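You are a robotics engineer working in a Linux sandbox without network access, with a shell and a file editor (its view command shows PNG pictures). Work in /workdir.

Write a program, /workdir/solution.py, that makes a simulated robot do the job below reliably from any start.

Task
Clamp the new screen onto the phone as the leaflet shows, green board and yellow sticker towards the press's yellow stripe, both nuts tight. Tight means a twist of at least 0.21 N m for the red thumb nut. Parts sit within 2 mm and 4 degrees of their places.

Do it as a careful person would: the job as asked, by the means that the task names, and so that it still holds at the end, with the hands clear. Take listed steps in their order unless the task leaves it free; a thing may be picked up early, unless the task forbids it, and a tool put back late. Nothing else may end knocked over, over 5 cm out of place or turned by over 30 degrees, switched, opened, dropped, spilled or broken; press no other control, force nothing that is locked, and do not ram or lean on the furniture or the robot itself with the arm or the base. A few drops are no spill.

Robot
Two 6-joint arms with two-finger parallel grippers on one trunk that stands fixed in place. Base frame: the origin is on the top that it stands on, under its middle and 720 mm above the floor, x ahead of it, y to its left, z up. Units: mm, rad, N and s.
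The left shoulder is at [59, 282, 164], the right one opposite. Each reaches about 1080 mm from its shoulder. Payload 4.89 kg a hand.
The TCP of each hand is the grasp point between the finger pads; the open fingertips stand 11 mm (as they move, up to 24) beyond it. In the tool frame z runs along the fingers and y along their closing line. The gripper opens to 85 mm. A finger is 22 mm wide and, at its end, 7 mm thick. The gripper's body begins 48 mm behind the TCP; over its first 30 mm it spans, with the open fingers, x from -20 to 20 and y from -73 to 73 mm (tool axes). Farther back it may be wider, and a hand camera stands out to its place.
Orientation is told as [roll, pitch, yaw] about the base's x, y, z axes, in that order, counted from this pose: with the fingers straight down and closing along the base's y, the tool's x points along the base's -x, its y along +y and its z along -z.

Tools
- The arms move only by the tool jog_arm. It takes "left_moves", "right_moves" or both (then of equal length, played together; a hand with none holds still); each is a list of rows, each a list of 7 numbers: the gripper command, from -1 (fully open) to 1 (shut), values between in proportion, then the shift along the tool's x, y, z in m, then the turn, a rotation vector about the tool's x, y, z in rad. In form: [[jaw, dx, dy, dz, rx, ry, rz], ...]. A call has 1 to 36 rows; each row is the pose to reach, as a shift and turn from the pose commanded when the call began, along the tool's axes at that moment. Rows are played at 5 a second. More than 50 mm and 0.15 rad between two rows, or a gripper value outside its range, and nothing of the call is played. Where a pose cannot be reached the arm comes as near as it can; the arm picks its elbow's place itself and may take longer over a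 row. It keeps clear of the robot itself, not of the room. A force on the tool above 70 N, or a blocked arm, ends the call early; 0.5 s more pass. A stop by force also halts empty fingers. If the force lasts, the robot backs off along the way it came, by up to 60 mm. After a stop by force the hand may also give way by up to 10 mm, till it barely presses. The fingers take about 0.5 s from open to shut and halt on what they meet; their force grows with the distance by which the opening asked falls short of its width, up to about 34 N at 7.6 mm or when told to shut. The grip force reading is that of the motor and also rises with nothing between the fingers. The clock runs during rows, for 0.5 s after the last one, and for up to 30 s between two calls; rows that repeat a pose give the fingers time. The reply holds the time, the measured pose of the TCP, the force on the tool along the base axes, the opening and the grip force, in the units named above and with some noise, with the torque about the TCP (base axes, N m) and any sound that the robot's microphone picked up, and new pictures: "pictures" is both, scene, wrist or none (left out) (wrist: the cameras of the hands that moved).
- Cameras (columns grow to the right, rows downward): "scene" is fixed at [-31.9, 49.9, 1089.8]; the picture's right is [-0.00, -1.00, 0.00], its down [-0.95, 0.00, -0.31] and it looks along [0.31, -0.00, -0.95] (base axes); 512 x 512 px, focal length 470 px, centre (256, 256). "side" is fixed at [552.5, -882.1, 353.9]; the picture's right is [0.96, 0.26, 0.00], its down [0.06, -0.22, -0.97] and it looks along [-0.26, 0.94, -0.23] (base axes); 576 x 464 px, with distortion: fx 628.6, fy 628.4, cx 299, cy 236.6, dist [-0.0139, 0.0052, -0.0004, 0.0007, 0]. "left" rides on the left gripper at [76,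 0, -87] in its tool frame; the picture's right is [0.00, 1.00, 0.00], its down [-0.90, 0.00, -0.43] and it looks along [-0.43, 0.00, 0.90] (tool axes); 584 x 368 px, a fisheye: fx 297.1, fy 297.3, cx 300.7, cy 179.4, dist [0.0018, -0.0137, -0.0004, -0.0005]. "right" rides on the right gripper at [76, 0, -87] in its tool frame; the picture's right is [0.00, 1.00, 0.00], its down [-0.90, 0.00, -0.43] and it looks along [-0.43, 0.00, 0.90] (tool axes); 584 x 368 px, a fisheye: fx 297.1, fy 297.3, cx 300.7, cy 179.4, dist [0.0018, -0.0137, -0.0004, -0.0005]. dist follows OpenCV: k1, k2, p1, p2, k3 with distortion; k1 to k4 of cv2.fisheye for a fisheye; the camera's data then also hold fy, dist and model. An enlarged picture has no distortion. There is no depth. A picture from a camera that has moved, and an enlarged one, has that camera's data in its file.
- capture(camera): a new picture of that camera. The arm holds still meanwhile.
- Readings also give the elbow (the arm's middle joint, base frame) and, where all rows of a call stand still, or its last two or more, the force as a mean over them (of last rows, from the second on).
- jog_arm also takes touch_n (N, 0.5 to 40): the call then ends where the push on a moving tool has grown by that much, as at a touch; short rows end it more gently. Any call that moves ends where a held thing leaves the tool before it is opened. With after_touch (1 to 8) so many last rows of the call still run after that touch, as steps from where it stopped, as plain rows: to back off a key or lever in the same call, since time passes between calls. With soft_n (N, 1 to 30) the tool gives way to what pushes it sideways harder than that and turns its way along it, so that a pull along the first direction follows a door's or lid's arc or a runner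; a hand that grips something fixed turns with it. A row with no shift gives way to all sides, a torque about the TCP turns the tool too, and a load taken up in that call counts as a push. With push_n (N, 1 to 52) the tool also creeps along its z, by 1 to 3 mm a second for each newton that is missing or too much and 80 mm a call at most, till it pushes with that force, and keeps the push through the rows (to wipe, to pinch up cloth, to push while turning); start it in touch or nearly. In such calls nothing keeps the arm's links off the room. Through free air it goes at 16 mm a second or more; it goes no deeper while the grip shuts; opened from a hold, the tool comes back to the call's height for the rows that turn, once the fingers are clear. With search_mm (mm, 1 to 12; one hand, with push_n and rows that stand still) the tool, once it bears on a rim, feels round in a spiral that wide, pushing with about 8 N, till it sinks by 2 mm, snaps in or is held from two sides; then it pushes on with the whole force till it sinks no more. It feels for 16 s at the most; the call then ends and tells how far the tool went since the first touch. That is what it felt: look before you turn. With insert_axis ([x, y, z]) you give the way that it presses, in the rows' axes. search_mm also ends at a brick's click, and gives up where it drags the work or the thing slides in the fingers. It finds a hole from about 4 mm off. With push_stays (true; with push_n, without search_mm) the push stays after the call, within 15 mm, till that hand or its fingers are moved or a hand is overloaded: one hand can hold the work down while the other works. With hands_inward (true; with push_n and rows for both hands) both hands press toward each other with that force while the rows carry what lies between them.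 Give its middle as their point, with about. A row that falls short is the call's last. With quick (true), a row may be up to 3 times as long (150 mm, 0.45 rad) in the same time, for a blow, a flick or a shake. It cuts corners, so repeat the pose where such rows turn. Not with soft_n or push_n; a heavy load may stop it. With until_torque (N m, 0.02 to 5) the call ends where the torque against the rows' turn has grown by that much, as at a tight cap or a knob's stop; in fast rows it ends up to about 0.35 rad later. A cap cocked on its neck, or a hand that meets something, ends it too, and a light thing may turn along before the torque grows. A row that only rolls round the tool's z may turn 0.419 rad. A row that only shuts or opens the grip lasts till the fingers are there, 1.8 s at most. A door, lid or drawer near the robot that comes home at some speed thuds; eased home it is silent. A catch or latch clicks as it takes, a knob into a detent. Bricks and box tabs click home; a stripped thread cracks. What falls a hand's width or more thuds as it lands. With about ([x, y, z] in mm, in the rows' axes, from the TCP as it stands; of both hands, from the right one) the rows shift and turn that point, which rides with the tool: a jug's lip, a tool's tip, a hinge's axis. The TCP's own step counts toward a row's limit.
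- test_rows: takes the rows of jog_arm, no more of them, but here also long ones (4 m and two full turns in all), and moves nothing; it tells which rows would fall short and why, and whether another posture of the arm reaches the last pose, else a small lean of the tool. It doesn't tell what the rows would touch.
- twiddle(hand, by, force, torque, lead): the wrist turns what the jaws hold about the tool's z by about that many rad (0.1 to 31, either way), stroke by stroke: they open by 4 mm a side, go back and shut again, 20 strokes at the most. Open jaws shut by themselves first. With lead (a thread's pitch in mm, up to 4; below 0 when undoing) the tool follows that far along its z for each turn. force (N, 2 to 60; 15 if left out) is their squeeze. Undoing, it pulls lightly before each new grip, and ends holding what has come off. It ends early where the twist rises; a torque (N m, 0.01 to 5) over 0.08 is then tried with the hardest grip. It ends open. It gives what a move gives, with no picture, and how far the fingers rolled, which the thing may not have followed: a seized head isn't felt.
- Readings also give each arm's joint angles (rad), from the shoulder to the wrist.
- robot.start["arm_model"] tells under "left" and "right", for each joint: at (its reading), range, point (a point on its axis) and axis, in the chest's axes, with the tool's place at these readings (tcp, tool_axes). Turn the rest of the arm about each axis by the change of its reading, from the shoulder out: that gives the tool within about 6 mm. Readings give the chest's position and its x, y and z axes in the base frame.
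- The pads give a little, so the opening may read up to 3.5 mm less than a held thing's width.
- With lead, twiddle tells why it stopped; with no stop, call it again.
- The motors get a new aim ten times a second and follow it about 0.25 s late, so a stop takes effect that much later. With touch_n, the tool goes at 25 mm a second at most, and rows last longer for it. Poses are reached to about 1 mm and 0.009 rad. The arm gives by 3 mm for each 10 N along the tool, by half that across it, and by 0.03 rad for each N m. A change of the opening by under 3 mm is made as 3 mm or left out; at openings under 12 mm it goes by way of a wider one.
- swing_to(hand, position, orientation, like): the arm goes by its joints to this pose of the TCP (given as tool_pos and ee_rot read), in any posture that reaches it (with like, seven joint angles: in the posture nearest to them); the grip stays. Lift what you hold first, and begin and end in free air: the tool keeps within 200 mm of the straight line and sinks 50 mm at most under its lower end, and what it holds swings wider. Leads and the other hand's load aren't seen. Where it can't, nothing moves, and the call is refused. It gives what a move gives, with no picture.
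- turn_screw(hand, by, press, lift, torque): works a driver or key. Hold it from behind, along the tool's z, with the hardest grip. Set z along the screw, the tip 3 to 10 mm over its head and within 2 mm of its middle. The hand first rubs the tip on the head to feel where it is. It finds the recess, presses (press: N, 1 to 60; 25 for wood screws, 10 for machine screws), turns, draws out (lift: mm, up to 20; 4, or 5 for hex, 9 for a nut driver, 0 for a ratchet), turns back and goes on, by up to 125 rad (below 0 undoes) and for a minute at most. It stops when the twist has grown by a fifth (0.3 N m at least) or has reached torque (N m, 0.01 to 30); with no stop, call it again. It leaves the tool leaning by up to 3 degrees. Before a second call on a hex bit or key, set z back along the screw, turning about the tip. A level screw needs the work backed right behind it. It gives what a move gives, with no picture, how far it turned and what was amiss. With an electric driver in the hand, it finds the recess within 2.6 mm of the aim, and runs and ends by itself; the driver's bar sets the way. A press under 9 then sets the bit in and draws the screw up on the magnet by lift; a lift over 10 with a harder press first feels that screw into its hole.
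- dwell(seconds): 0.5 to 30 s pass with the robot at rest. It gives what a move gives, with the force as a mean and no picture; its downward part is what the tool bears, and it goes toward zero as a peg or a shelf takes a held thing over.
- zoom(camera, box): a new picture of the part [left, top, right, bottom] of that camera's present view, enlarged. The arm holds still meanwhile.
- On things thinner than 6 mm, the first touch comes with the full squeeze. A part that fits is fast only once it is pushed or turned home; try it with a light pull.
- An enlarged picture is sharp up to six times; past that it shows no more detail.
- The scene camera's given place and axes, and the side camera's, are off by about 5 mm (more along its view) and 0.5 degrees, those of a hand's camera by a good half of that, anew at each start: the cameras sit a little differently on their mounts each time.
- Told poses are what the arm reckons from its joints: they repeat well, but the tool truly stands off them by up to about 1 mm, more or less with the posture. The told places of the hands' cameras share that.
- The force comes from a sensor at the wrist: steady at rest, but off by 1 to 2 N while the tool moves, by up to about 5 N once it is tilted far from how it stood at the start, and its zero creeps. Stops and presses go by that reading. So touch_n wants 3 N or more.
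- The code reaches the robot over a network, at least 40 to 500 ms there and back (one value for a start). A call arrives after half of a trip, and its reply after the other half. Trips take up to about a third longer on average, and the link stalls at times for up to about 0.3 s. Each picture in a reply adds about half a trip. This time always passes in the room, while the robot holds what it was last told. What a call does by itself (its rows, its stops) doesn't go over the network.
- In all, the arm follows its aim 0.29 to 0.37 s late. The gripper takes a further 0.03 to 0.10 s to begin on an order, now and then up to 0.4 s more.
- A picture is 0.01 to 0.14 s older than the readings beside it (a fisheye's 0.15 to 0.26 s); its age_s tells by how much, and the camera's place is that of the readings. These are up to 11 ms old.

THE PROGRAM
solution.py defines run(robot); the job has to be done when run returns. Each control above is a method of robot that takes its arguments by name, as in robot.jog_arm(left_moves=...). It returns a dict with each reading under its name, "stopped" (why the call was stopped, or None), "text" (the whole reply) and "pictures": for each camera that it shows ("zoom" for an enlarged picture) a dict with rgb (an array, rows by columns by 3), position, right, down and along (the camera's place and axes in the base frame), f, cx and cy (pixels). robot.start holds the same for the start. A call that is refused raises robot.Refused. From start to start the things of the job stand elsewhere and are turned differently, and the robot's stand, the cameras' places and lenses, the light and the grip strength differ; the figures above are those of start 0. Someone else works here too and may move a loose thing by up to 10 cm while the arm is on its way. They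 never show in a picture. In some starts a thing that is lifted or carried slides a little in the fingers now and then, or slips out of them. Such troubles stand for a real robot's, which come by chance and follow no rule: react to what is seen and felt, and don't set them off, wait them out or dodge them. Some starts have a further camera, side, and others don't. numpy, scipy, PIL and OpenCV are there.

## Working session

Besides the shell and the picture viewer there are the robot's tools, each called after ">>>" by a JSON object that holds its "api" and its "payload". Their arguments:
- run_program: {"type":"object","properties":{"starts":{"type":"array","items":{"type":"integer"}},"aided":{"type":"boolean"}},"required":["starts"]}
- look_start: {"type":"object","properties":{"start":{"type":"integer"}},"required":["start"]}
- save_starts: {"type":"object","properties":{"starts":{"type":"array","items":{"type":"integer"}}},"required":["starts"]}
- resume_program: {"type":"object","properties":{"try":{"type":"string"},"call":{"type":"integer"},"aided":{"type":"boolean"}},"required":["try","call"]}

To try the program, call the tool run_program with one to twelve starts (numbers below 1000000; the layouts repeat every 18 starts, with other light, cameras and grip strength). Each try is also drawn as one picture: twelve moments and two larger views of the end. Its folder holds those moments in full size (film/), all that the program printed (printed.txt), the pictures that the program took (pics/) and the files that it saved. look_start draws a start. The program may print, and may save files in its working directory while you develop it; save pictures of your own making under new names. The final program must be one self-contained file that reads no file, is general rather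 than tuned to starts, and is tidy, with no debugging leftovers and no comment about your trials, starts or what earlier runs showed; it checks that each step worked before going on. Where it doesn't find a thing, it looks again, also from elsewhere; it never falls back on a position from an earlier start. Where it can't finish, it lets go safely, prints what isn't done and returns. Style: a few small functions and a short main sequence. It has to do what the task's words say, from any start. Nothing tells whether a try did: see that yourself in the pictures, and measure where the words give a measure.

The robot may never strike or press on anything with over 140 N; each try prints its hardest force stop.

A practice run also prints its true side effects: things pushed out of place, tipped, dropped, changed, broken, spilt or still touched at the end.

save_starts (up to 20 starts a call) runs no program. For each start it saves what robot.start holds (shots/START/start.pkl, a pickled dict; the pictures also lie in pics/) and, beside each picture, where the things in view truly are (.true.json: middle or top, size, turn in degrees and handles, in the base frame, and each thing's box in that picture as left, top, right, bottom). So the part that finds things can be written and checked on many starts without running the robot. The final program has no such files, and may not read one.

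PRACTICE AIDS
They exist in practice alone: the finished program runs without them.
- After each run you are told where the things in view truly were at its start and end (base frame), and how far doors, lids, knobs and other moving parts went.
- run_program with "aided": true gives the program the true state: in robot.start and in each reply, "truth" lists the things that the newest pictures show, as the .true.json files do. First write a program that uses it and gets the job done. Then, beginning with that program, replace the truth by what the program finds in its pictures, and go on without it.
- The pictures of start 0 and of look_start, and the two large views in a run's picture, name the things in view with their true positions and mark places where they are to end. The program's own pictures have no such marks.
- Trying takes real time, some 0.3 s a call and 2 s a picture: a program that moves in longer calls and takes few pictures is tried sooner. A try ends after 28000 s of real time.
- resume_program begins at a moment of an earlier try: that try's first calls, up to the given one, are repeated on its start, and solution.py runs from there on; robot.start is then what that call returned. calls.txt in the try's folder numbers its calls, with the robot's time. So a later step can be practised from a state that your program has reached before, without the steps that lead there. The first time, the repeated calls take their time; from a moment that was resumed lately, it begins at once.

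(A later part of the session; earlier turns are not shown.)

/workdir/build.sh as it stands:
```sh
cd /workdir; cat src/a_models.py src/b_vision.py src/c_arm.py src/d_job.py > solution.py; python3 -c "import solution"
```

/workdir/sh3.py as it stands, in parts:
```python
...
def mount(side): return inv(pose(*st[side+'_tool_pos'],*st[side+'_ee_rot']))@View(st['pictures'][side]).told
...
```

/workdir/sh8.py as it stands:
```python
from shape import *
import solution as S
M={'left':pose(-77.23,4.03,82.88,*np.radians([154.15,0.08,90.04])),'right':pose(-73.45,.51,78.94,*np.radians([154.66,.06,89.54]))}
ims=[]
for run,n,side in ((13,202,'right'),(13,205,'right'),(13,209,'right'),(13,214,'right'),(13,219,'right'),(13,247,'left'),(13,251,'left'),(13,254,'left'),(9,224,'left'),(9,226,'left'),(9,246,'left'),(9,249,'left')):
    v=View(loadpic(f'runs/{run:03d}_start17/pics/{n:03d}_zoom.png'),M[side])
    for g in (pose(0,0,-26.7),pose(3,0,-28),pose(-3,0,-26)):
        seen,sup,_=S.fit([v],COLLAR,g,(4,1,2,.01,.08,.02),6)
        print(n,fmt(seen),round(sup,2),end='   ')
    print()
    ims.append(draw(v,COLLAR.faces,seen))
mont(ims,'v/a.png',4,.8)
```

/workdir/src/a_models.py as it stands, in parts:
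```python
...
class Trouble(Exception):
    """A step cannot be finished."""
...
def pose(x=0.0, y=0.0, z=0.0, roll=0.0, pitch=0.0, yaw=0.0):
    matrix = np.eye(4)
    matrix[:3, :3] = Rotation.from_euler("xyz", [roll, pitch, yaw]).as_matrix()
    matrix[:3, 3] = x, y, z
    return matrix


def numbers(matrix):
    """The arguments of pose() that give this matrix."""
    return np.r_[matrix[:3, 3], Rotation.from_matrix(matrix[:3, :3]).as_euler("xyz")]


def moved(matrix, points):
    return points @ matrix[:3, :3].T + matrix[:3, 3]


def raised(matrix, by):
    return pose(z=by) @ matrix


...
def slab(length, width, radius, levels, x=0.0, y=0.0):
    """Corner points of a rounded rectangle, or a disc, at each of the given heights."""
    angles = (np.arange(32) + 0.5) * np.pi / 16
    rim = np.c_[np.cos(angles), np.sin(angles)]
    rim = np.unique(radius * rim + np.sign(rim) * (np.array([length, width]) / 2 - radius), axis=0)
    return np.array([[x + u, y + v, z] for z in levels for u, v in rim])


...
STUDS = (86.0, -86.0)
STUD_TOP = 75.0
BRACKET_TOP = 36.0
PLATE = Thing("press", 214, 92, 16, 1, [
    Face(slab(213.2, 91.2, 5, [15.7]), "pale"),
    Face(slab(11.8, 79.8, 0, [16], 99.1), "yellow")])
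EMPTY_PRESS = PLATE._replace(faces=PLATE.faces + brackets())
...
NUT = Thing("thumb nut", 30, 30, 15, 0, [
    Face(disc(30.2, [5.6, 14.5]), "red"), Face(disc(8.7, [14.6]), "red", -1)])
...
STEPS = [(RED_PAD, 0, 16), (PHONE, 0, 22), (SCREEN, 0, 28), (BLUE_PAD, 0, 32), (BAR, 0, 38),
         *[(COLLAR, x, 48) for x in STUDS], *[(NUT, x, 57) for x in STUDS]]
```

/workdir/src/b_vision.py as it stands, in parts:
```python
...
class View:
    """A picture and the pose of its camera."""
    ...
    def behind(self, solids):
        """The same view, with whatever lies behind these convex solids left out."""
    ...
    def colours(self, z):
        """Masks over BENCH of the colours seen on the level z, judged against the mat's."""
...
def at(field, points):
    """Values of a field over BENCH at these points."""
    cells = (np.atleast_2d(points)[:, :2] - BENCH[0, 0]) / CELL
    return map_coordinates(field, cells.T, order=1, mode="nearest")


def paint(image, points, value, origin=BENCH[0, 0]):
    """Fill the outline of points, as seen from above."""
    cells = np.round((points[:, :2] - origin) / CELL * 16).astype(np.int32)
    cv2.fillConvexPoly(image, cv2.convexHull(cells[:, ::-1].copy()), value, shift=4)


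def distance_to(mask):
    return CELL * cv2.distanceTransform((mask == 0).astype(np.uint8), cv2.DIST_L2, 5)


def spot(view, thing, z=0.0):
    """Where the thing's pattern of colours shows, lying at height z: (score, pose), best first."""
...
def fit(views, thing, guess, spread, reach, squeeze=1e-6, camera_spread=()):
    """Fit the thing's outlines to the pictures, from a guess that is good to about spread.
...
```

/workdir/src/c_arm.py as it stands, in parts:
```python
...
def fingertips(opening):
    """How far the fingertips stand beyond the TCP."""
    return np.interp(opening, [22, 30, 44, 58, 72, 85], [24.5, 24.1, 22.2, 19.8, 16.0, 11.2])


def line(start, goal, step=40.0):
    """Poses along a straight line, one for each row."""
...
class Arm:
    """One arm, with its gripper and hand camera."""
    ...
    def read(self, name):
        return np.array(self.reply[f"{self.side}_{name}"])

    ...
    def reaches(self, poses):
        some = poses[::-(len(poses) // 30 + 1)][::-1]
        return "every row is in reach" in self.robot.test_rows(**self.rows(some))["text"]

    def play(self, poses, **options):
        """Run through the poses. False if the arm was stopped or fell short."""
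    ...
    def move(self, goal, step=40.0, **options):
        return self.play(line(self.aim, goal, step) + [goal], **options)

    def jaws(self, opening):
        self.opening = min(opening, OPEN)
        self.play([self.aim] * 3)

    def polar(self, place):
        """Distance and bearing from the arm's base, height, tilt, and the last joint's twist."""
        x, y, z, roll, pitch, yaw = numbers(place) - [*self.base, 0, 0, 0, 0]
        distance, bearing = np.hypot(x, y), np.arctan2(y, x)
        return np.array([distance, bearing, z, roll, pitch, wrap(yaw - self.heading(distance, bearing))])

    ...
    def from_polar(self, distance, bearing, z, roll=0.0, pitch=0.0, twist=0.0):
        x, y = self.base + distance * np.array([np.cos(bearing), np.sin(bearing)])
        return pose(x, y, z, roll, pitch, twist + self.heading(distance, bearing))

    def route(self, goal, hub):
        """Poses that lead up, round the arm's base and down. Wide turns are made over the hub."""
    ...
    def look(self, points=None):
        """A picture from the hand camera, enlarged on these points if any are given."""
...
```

View /workdir/runs/014_start17/film.png

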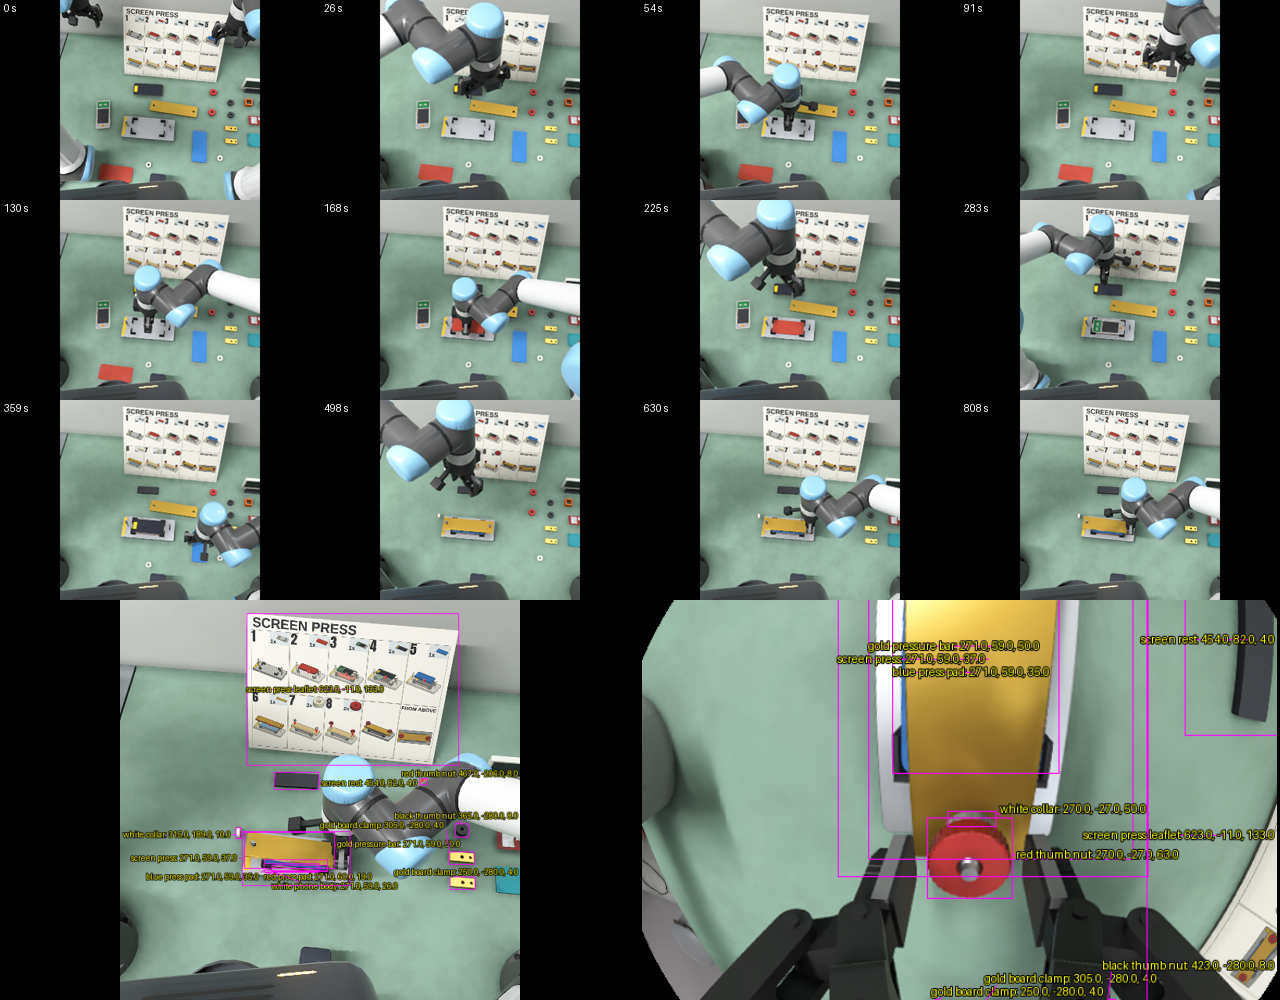

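View /workdir/v/leaf.png

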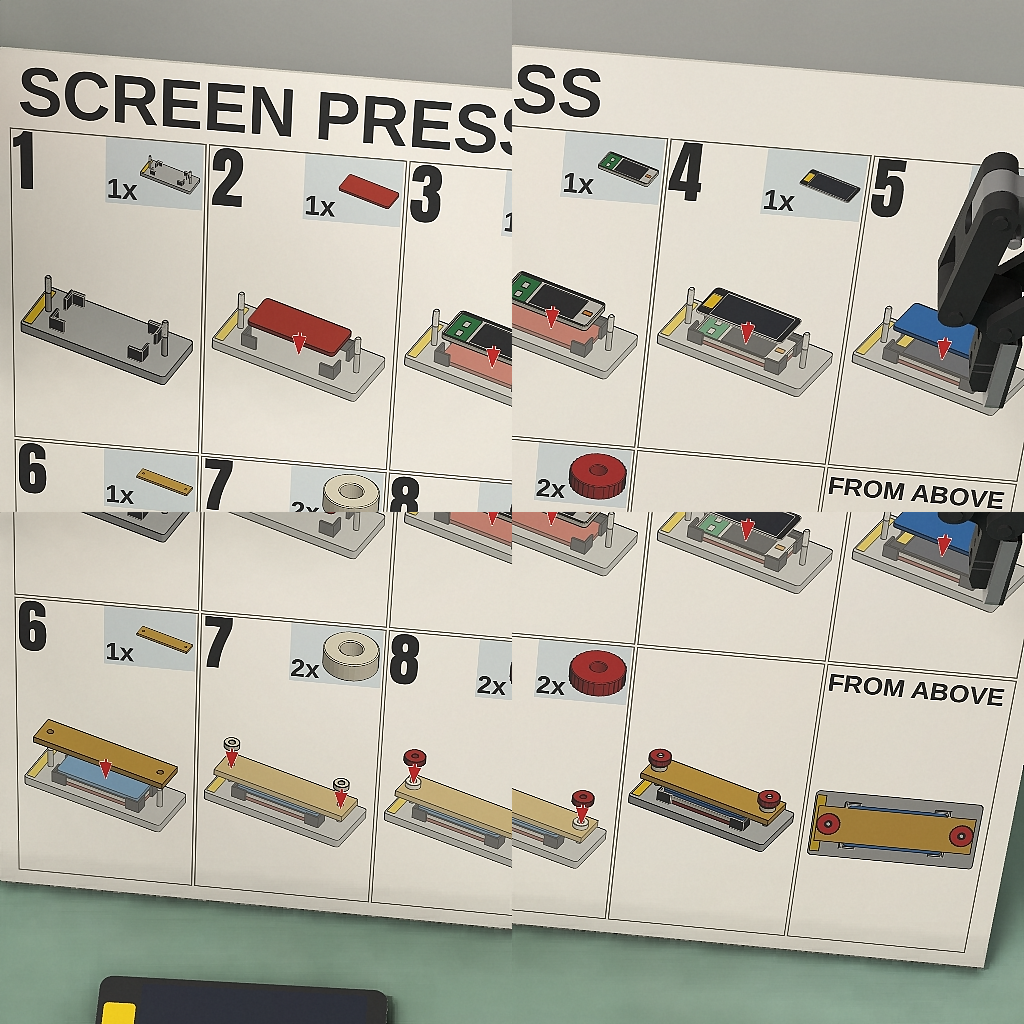

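```bash
cd /workdir && bash build.sh && python3 sh8.py
```

```text
202 [-9.73 1.08 -18.55 | 0.05 31.52 -0.09] 0.4   202 [0.85 0.09 -27.28 | -0.09 -1.96 0.00] 0.85   202 [-3.10 0.00 -27.53 | -0.01 27.11 0.01] 0.44   
205 [-2.21 0.01 -29.39 | 0.01 26.02 -0.01] 0.57   205 [0.51 0.05 -26.98 | 0.02 -1.26 0.01] 0.91   205 [-2.27 0.00 -29.05 | 0.00 25.14 0.01] 0.58   
209 [-0.59 -0.02 -30.23 | -0.01 25.92 0.02] 0.54   209 [0.46 0.02 -27.35 | -0.00 5.00 -0.00] 0.88   209 [-1.25 -0.04 -29.79 | -0.03 28.91 0.07] 0.56   
214 [-0.12 0.05 -26.78 | -0.04 11.98 0.03] 0.88   214 [0.32 0.04 -27.32 | -0.04 11.28 0.03] 0.89   214 [-0.90 0.00 -29.61 | -0.03 30.93 0.06] 0.57   
219 [2.68 -0.02 -31.38 | -0.12 34.73 0.28] 0.53   219 [2.76 -0.02 -31.50 | -0.13 34.66 0.29] 0.53   219 [-1.64 0.07 -28.22 | -0.01 -26.88 -0.06] 0.37   
247 [-12.72 0.14 -12.19 | 0.05 8.33 -0.12] 0.49   247 [-12.66 0.10 -12.18 | 0.07 10.60 -0.12] 0.49   247 [-12.68 0.13 -12.23 | 0.03 8.14 -0.09] 0.49   
251 [-0.01 -0.10 -27.05 | 0.03 -0.88 -0.07] 0.79   251 [0.26 -0.12 -27.37 | 0.03 -1.20 -0.07] 0.8   251 [-0.13 -0.09 -26.91 | 0.02 -0.96 -0.07] 0.81   
254 [-0.09 -0.10 -27.18 | 0.03 0.37 0.02] 0.66   254 [0.21 -0.11 -27.55 | 0.04 0.05 0.03] 0.67   254 [-0.24 -0.09 -26.98 | 0.02 0.52 0.02] 0.66   
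224 [-1.09 -0.06 -26.69 | -0.03 -0.03 -0.05] 0.76   224 [-0.86 -0.05 -26.96 | -0.03 -0.33 -0.06] 0.77   224 [-1.28 -0.05 -26.46 | -0.02 0.22 -0.05] 0.75   
226 [-1.00 -0.04 -26.76 | -0.03 -0.26 -0.05] 0.79   226 [-0.70 -0.04 -27.11 | -0.03 -0.61 -0.06] 0.79   226 [-1.18 -0.03 -26.55 | -0.04 -0.04 -0.05] 0.77   
246 [-0.69 -0.14 -27.13 | -0.03 0.21 0.03] 0.81   246 [-0.26 -0.18 -27.64 | -0.04 -0.16 0.04] 0.79   246 [-0.86 -0.12 -26.92 | -0.02 0.39 0.02] 0.81   
249 [-0.80 -0.08 -26.93 | -0.01 -0.10 0.02] 0.89   249 [-0.53 -0.12 -27.27 | -0.02 -0.27 0.02] 0.87   249 [-9.72 1.22 -20.59 | -0.03 31.18 0.04] 0.38   
```

```bash
cd /workdir && cp -r src src_old13 && cat > src/d_job.py <<'EOF'


# ---------------------------------------------------------------- the job

HOVER = 135.0  # TCP height from which things are looked at; what is held then clears the studs
HIGH = 370.0  # TCP height that clears the leaflets
LYING = (8, 8, 1, 0.02, 0.02, 0.15)  # how well a spotted thing's pose is known
HELD = (3, 1, 2, 0.01, 0.08, 0.02)  # how a thing may shift in the fingers
SEATED = (1, 1, 3, 0.03, 0.03, 0.03)  # how a thing may lie off its seat
SUPPORT = 0.45  # the share of a thing's outlines that a picture must bear out
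TWIST = 0.32  # N m


def outline(thing, place):
    return moved(place, slab(thing.length, thing.width, 6 if thing.ways else thing.width / 2, [0, thing.height]))


def alike(thing, seen, other):
    """Of the poses in which a symmetrical thing looks as seen, the one nearest to other."""
    turn = numbers(inv(seen) @ other)[5]
    if thing.ways:
        turn = round(turn * thing.ways / (2 * np.pi)) * 2 * np.pi / thing.ways
    return seen @ pose(yaw=turn)


def flat(place):
    x, y, _, _, _, yaw = numbers(place)
    return pose(x, y, yaw=yaw)


def apart(one, other):
    return norm(one[:2, 3] - other[:2, 3])


def grip_height(thing):
    return fingertips(thing.width) + 0.2 * thing.height


def fmt(m):  # DBG
    n = numbers(m)  # DBG
    return f"[{n[0]:.2f} {n[1]:.2f} {n[2]:.2f} | {np.degrees(n[3]):.2f} {np.degrees(n[4]):.2f} {np.degrees(n[5]):.2f}]"  # DBG


class Job:
    def __init__(self, robot):
        self.robot = robot
        self.arms = [Arm(robot, side) for side in ("left", "right")]
        self.arm = None
        self.press = pose(260, 0, 0)
        self.placed = []  # (thing, its seat in the press's frame)
        self.thing = self.held = None  # what the working hand holds, and its pose in that hand
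        self.overviews = []
        self.emptied = []  # places that things have left since the overviews were taken
        self.to_tall = None

    # ---- getting about

    def go(self, goal, arm=None):
        arm = arm or self.arm
        if not arm.play(arm.route(goal, raised(self.press, HOVER))):
            raise Trouble(f"the {arm.side} arm could not get through")

    def rise(self):
        """Lift the hand straight up to the height that it travels at."""
        arm = self.arm
        arm.move(raised(arm.aim, max(HOVER - arm.aim[2, 3], 0)), 25)

    def park(self, arm):
        """Fold an arm back behind its shoulder, where the other arm can reach past it."""
        self.go(arm.from_polar(330, arm.outward * 2.2, HIGH), arm)

    def use(self, arm):
        """Bring this arm out over the middle of the bench, and the other one away."""
        if arm is not self.arm:
            if self.arm:
                self.park(self.arm)
            self.arm = arm
            self.go(arm.from_polar(*arm.polar(self.press)[:2], HIGH))

    def survey(self):
        """Two wide pictures of the bench from the working arm, looking out and looking back."""
        arm, views = self.arm, []
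        for x, yaw in ((350, 0), (250, -arm.outward * 0.9 * np.pi)):
            self.go(pose(x, arm.outward * 120, HIGH, yaw=yaw))
            views.append(arm.look())
        return views

    def scene(self):
        return View(self.robot.capture(camera="scene")["pictures"]["scene"])

    # ---- the press

    def start(self):
        """Survey the bench, and measure the press and each hand camera's mount."""
        self.park(self.arms[1])
        for arm in self.arms:
            self.use(arm)
            for _ in range(3):
                views = self.survey()
                self.spot_press(views)
                if self.calibrate(views):
                    break
            else:
                raise Trouble("the press could not be measured")
            self.overviews += views
        taken = self.taken_up()
        paint(taken, moved(self.press, slab(PLATE.length + 30, PLATE.width + 30, 0, [0])), 0)
        tall = cv2.morphologyEx(taken, cv2.MORPH_OPEN, np.ones((37, 37)))
        self.to_tall = distance_to(cv2.dilate(tall, np.ones((15, 15))) & taken)

    def taken_up(self):
        """A mask of the bench where no overview shows bare mat."""
        return (sum(view.colours(0)["mat"] for view in self.overviews) == 0).astype(np.uint8)

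    def spot_press(self, views):
        """Place the press roughly, by its plate or else by the top of the stack on it."""
        thing, seat = ([(PLATE, np.eye(4))] + [entry for entry in self.placed if entry[0].ways])[-1]
        found = [hit for view in views for hit in spot(view, thing, seat[2, 3])]
        found = found or spot(self.scene(), thing, seat[2, 3])
        if not found:
            raise Trouble("the press is nowhere to be seen")
        self.press = alike(thing, max(found, key=lambda hit: hit[0])[1], self.press @ seat) @ inv(seat)

    def calibrate(self, earlier):
        """Fit the press and the camera's mount together, to views from four sides."""
        arm, press, views = self.arm, self.press, []
        stands = [press @ pose(x, 0, HOVER, yaw=yaw)
                  for x, yaw in ((-15, 0), (15, np.pi), (50, np.pi / 2), (-50, -np.pi / 2))]
        for stand in sorted(stands, key=lambda place: arm.polar(place)[5]):
            if abs(arm.polar(stand)[5]) < 2.95:
                self.go(stand)
                views.append(arm.look(outline(PLATE, press)))
                press, support, change = fit(views, EMPTY_PRESS, press, (8, 8, 0.01, 0.004, 0.004, 0.1), 12,
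                                             camera_spread=(3, 3, 6, 0.006, 0.006, 0.006))
                print("cal", arm.side, fmt(press), round(support, 2), fmt(arm.mount @ change))  # DBG
                if support < 0.6:
                    return False
                press[2, 3], arm.mount = 0, arm.mount @ change
                for view in views + earlier:
                    view.camera = view.camera @ change
        self.press = flat(press)
        return True

    def covers(self):
        """The solids that may hide the press from the hand camera."""
        things = [(thing, self.press @ seat) for thing, seat in self.placed]
        if self.thing:
            things.append((self.thing, self.arm.pose @ self.held))
        return self.arm.fingers() + [outline(*entry) for entry in things]

    def fit_press(self, view, shift):
        """The press's pose in a picture, if it lies within shift (mm) of where it was."""
        press, support, _ = fit([view.behind(self.covers())], EMPTY_PRESS, self.press,
                                (shift / 2, shift / 2, 0.4, 0.002, 0.002, shift / 200), shift + 1)
        print("  press", fmt(inv(self.press) @ press), round(support, 2))  # DBG
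        return press if support > 0.6 else None

    def measure_press(self, stand):
        """Measure the press from this hand pose in its own frame, following it if it has moved."""
        for attempt in range(4):
            self.go(self.press @ stand)
            view = self.arm.look(outline(PLATE, self.press))
            press = self.fit_press(view, 10 if attempt else 5)
            if press is not None:
                shift, self.press = apart(press, self.press), flat(press)
                if shift < 3:
                    return view
            elif attempt:
                self.spot_press(self.survey())
        raise Trouble("the press could not be measured")

    # ---- picking a part up

    def sightings(self, thing):
        """Places where the thing may lie, each with its picture; then new pictures are taken."""
        yield from self.spotted(thing, self.overviews)
        self.overviews, self.emptied = [], []
        for arm in sorted(self.arms, key=lambda arm: arm is not self.arm):
            self.use(arm)
            views = self.survey()
            self.overviews += views
            yield from self.spotted(thing, views)
        yield from self.spotted(thing, [self.scene()])

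    def spotted(self, thing, views):
        found = [(score, place, view) for view in views for score, place in spot(view, thing)]
        tried = list(self.emptied)
        for score, place, view in sorted(found, key=lambda hit: -hit[0]):
            if self.loose(place) and all(apart(place, other) > 25 for other in tried):
                tried.append(place)
                print("  sighting", fmt(place), round(score, 2))  # DBG
                yield place, view

    def loose(self, place):
        """Whether a part at this place would be neither in the press nor in something big."""
        on_press = (abs(moved(inv(self.press), place[:3, 3])[:2]) < [PLATE.length / 2, PLATE.width / 2]).all()
        return at(self.to_tall, place[:3, 3])[0] > 8 and not on_press

    def grips(self, arm, thing, place, view):
        """Hand poses that grip the thing, those with most room about them first."""
        to_any = distance_to(cv2.morphologyEx(1 - view.colours(0)["mat"], cv2.MORPH_OPEN, np.ones((2, 2))))
        studs = moved(self.press, np.array([[x, 0, 0] for x in STUDS]))[:, :2]
        ranked = []
        for shift in (0, 15, -15, 30, -30, 48, -48) if thing.ways else (0,):
            for yaw in np.arange(0, 2 * np.pi, np.pi if thing.ways else np.pi / 12):
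                grip = place @ pose(shift, 0, grip_height(thing), yaw=yaw)
                fingers = moved(grip, slab(22, thing.width + 28, 0, [0]))
                body = moved(grip, np.array([[0, 66, 0], [0, -66, 0], [-85, 0, 0]]))
                twist = arm.polar(grip)[5]
                cost = (abs(shift) / 3 + abs(twist) + 2 * abs(twist - arm.polar(arm.aim)[5])
                        + 3 * (5 - at(to_any, fingers)).clip(0).sum()
                        + 0.5 * (35 - at(self.to_tall, body)).clip(0).sum()
                        + 2 * (28 - norm(body[:2, None, :2] - studs, axis=2)).clip(0).sum())
                if abs(twist) < 2.9:
                    ranked.append((cost, grip))
        return [grip for _, grip in sorted(ranked, key=lambda pair: pair[0])]

    def can_reach(self, goal):
        above = raised(goal, HOVER - goal[2, 3])
        return self.arm.reaches(self.arm.route(above, raised(self.press, HOVER)) + line(above, goal))

    def plan_grip(self, thing, place, view):
        """Choose the arm and a grip that it can reach."""
        def effort(arm):
            distance = arm.polar(place)[0]
            return distance - 150 * (arm is self.arm) + 1000 * (distance < 290)

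        for arm in sorted(self.arms, key=effort):
            self.use(arm)
            for grip in self.grips(arm, thing, place, view)[:16]:
                if self.can_reach(grip):
                    return grip
        return None

    def approach(self, thing, place, view):
        """Close in on a sighting, looking again on the way. Returns the thing's pose and the grip."""
        for _ in range(5):
            grip = self.plan_grip(thing, place, view)
            if grip is None:
                return None
            arm = self.arm
            arm.opening = thing.width + 14
            self.go(raised(grip, HOVER - grip[2, 3]))
            view = arm.look()
            fits = [fit([view], thing, guess, LYING, reach)[:2] for _, guess in spot(view, thing, place[2, 3])
                    if apart(guess, place) < 160 and self.loose(guess) for reach in (3, 8)]
            print("  hover", arm.side, [(fmt(p), float(round(s, 2))) for p, s in fits if s > 0.3])  # DBG
            seen, support = max(fits, key=lambda hit: hit[1] - apart(hit[0], place) / 500, default=(place, 0))
            if support < SUPPORT:
                return None
            seen = alike(thing, seen, place)
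            change, hold, place = numbers(inv(place) @ seen), inv(place) @ grip, seen
            if norm(change[:2]) > 12 or abs(change[5]) > 0.15:
                continue
            arm.move(raised(place @ hold, 35))
            seen, support, _ = fit([arm.look(outline(thing, place))], thing, place, LYING, 3)
            print("  low", fmt(seen), round(support, 2))  # DBG
            if support > SUPPORT + 0.1:
                seen = alike(thing, seen, place)
                return seen, seen @ hold
            self.rise()
        return None

    def pick(self, thing):
        """Find the thing, grip it and lift it."""
        for sighting, view in self.sightings(thing):
            found = self.approach(thing, sighting, view)
            if found:
                break
        else:
            raise Trouble(f"the {thing.name} was not found")
        arm, (place, grip) = self.arm, found
        self.emptied += [sighting, place]
        if not (arm.move(raised(grip, 20)) and arm.move(grip, 4, touch_n=6)):
            raise Trouble(f"the fingers met something beside the {thing.name}")
        arm.jaws(0)
        self.thing, self.held = thing, inv(arm.pose) @ place
        if not thing.ways:
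            self.held = alike(thing, self.held, np.eye(4))
        print("  grip", fmt(self.held), arm.read("gripper_width"), arm.read("grip_force"), arm.read("contact_force"))  # DBG
        self.in_hand()
        away = 25 * grip[:2, 3] / norm(grip[:2, 3]) * (norm(grip[:2, 3]) < 150)  # from the camera's post
        low = raised(arm.aim, 22)
        arm.play(line(arm.aim, low, 12) + line(low, pose(*away) @ low))
        self.rise()

    # ---- carrying a part and putting it in

    def holds(self):
        return self.thing and -5 < self.arm.read("gripper_width") - self.thing.width < 3

    def in_hand(self):
        """Measure the held thing's pose in the hand anew. Returns the picture."""
        arm, thing = self.arm, self.thing
        if not self.holds():
            raise Trouble(f"the {thing.name} is not in the fingers")
        view = arm.look(outline(thing, arm.pose @ self.held))
        pivot = pose(z=-fingertips(thing.width) + 2)
        slides = [pivot @ pose(x, 0, z, 0, pitch) @ inv(pivot)
                  for pitch in (0, 0.15, -0.15, 0.35, -0.35) for x, z in ((0, 0), (4, 0), (-4, 0), (0, -3))]
        best, most = None, 0.0
        for slide in slides:
            seen, support, _ = fit([view], thing, arm.pose @ slide @ self.held, HELD, 2 + thing.length / 50,
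                                   squeeze=0.05 if "pad" in thing.name else 1e-6)
            if support > most + 0.03:
                best, most = seen, support
            if most > 0.7:
                break
        if most < SUPPORT:
            raise Trouble(f"the {thing.name} does not show in the fingers as it should")
        self.held = alike(thing, inv(arm.pose) @ best, self.held)
        print("  in hand", fmt(self.held), round(most, 2), arm.read("gripper_width"), "" if slide is slides[0] else "multi")  # DBG
        return view

    def choose_seat(self, x, z):
        """The held thing's seat, turned the way that suits the wrist if it fits more ways than one."""
        def effort(seat):
            twist = self.arm.polar(self.press @ seat @ inv(self.held))[5]
            return abs(twist - self.arm.polar(self.arm.aim)[5]) + 10 * (abs(twist) > 2.6)

        if not self.thing.ways:
            return pose(x, 0, z, yaw=np.pi * (x < 0))
        return min([pose(x, 0, z, yaw=np.pi * way) for way in range(self.thing.ways)], key=effort)

    def put(self, x, z):
        """Lower the held thing onto its seat; it stays in the fingers. Returns the seat."""
        arm, thing = self.arm, self.thing
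        if abs(self.held[0, 3]) > 33:
            raise Trouble(f"the {thing.name} is held too near its end")
        seat = self.choose_seat(x, z)
        rim = (BRACKET_TOP if z < BRACKET_TOP else STUD_TOP) - z
        depth = THREAD if thing is NUT else 0.0
        self.measure_press(pose(0, 55, HOVER) @ flat(seat @ inv(self.held)))
        self.in_hand()
        arm.move(self.press @ seat @ pose(z=HOVER - z + self.held[2, 3]) @ inv(self.held))
        for nudge in ((0, 0), (0, 0), (1, 0), (-1, 0), (0, 1), (0, -1)):
            arm.move(self.press @ seat @ pose(z=rim + 6) @ inv(self.held), 15, touch_n=None)
            view = self.in_hand()
            press = self.fit_press(view, 1) if z < BRACKET_TOP else None
            place = (self.press if press is None else press) @ seat
            arm.move(place @ pose(*nudge, rim + 2) @ inv(self.held))
            print("  before", fmt(inv(place) @ arm.pose @ self.held), arm.read("contact_force"))  # DBG
            free = arm.move(place @ pose(*nudge, depth - 1) @ inv(self.held), 1.5, touch_n=8 if thing.ways else 4)
            self.in_hand()
            off = inv(place) @ arm.pose @ self.held
            print("  down", free, fmt(off), arm.read("contact_force"), arm.read("torque"))  # DBG
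            if outline(thing, off)[:, 2].max() < depth + thing.height + 1.6:
                return seat
            arm.move(raised(arm.aim, rim + 6 - off[2, 3]), 8)
        raise Trouble(f"the {thing.name} did not go into its place")

    def release(self):
        self.arm.jaws(self.thing.width + 12)
        self.thing = self.held = None
        self.rise()

    def lay_down(self):
        """Put what the hand holds on a bare part of the mat."""
        arm, thing = self.arm, self.thing
        room = distance_to(self.taken_up())
        spine = np.linspace(-1, 1, 5)[:, None] * [(thing.length - thing.width) / 2, 0, 0]
        places = [pose(x, y, yaw=yaw) for x in range(150, 430, 20) for y in range(-200, 300, 20)
                  for yaw in np.arange(4) * np.pi / 2 + numbers(self.press)[5]]
        places.sort(key=lambda place: apart(place, arm.aim) / 30 + abs(arm.polar(place @ inv(self.held))[5])
                    - min(at(room, moved(place, spine)).min() - thing.width / 2, 25))
        for place in places[:20]:
            goal = place @ inv(self.held)
            if self.can_reach(goal):
                self.go(raised(goal, HOVER - goal[2, 3]))
                arm.move(raised(goal, 35), 20)
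                arm.move(raised(goal, -1), 3, touch_n=5)
                print("  laid", fmt(arm.pose @ self.held))  # DBG
                if (arm.pose @ self.held)[2, 3] < 4:
                    break
                self.rise()
        self.release()

    def let_go(self):
        """Leave the hand empty and above everything."""
        if self.arm:
            self.rise()
            if self.holds():
                self.lay_down()
            self.thing = self.held = None

    def seen_on(self, thing, seat, spread=SEATED):
        """Look at a thing in the press. Returns how it lies off its seat."""
        arm = self.arm
        stand = inv(self.press) @ arm.aim
        self.measure_press(pose(z=HOVER) @ flat(stand) @ pose(-15))
        view = arm.look(outline(thing, self.press @ seat)).behind(arm.fingers())
        seen, support = max((fit([view], thing, self.press @ seat @ pose(z=z), spread, 2)[:2] for z in (0, 3, 6)),
                            key=lambda hit: hit[1])
        off = alike(thing, inv(self.press @ seat) @ seen, np.eye(4))
        print("  seated", fmt(off), round(support, 2))  # DBG
        if support < SUPPORT:
            raise Trouble(f"the {thing.name} does not show in its place")
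        return off

    def install(self, thing, x, z):
        """One step of the leaflet."""
        for attempts_left in range(5, -1, -1):
            try:
                self.pick(thing)
                seat = self.put(x, z)
                break
            except Trouble as trouble:
                print("  TROUBLE", trouble, self.arm.reply["stopped"])  # DBG
                if not attempts_left:
                    raise
                self.let_go()
        if thing is NUT:
            self.twiddle(4.5 * 2 * np.pi, 0.05)
        self.release()
        self.placed.append((thing, seat))
        self.seen_on(thing, seat)

    # ---- the nuts

    def twiddle(self, by, torque):
        arm = self.arm
        arm.reply = self.robot.twiddle(hand=arm.side, by=by, torque=torque, lead=PITCH * np.sign(by))
        arm.aim, arm.opening = arm.pose, NUT.width + 12
        print("  twiddle", by, torque, fmt(inv(self.press) @ arm.pose), arm.reply["time"], arm.reply["text"].split("chest axes")[1].split("\n")[1:])  # DBG

    def tighten(self):
        pass


def run(robot):
    job = Job(robot)
    try:
        job.start()
        for thing, x, z in STEPS:
            print("=====", thing.name, job.arm.reply["time"])  # DBG
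            job.install(thing, x, z)
        job.tighten()
    except (Trouble, robot.Refused) as trouble:
        print("Not done:", trouble)
        job.let_go()
EOF
python3 - <<'EOF'
import re
p='/workdir/src/a_models.py'; s=open(p).read()
s=s.replace("STUD_TOP = 75.0\n","STUD_TOP = 75.0\nTHREAD = 7.5  # how far above its seat a nut meets the thread\nPITCH = 1.25\n")
open(p,'w').write(s)
p='/workdir/src/d_job.py'; s=open(p).read()
s=s.replace(", 15, touch_n=None)",", 15)")
open(p,'w').write(s)
EOF
cat > exp/h.py <<'EOF'


# ---- practice harness
import pickle, os


class Counting:
    def __init__(self, robot, count=0):
        self._robot, self.count = robot, count
        self.start, self.Refused = robot.start, robot.Refused

    def __getattr__(self, name):
        def call(**kw):
            self.count += 1
            reply = getattr(self._robot, name)(**kw)
            if reply.get("stopped") and "as much as was asked" not in reply["stopped"]:
                print("  STOP", self.count, name, reply["stopped"])
            for l in reply["text"].split("\n"):
                if "sound" in l or "heard" in l: print("  SOUND", self.count, l)
            return reply
        return call


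def save(job, name):
    robot = job.robot
    job.robot = job.arms[0].robot = job.arms[1].robot = None
    views = job.overviews
    job.overviews = [(v.data, v.camera) for v in views]
    state = dict(job.__dict__); state["arms"] = [a.__dict__ for a in job.arms]; state["arm"] = job.arms.index(job.arm)
    state["placed"] = [(t.name, s) for t, s in job.placed]; state["thing"] = job.thing and job.thing.name
    pickle.dump((robot.count, state), open(f"state_{name}.pkl", "wb"))
    job.overviews = views
    job.robot = job.arms[0].robot = job.arms[1].robot = robot
    print("saved", name, "at call", robot.count)


def load(robot, path):
    count, state = pickle.load(open(path, "rb"))
    robot = Counting(robot, count)
    job = Job.__new__(Job); job.__dict__.update(state); job.robot = robot
    things = {t.name: t for t, _, _ in STEPS}
    job.arms = []
    for d in state["arms"]:
        a = Arm.__new__(Arm); a.__dict__.update(d); a.robot = robot; job.arms.append(a)
    job.arm = job.arms[state["arm"]]
    job.overviews = [View(*v) for v in state["overviews"]]
    job.placed = [(things[n], s) for n, s in state["placed"]]; job.thing = things.get(state["thing"])
    return job


_install, _tighten, _run = Job.install, Job.tighten, run


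def install(self, *a, **k):
    save(self, len(self.placed))
    return _install(self, *a, **k)


def tighten(self, *a, **k):
    save(self, len(self.placed))
    return _tighten(self, *a, **k)


Job.install, Job.tighten = install, tighten


def run(robot):
    _run(Counting(robot))
EOF
cat > ex.sh <<'EOF'
cd /workdir; cat src/a_models.py src/b_vision.py src/c_arm.py src/d_job.py exp/h.py ${1:+exp/$1.py} > solution.py; python3 -c "import solution"
EOF
bash ex.sh
```

```text
(no output)
```

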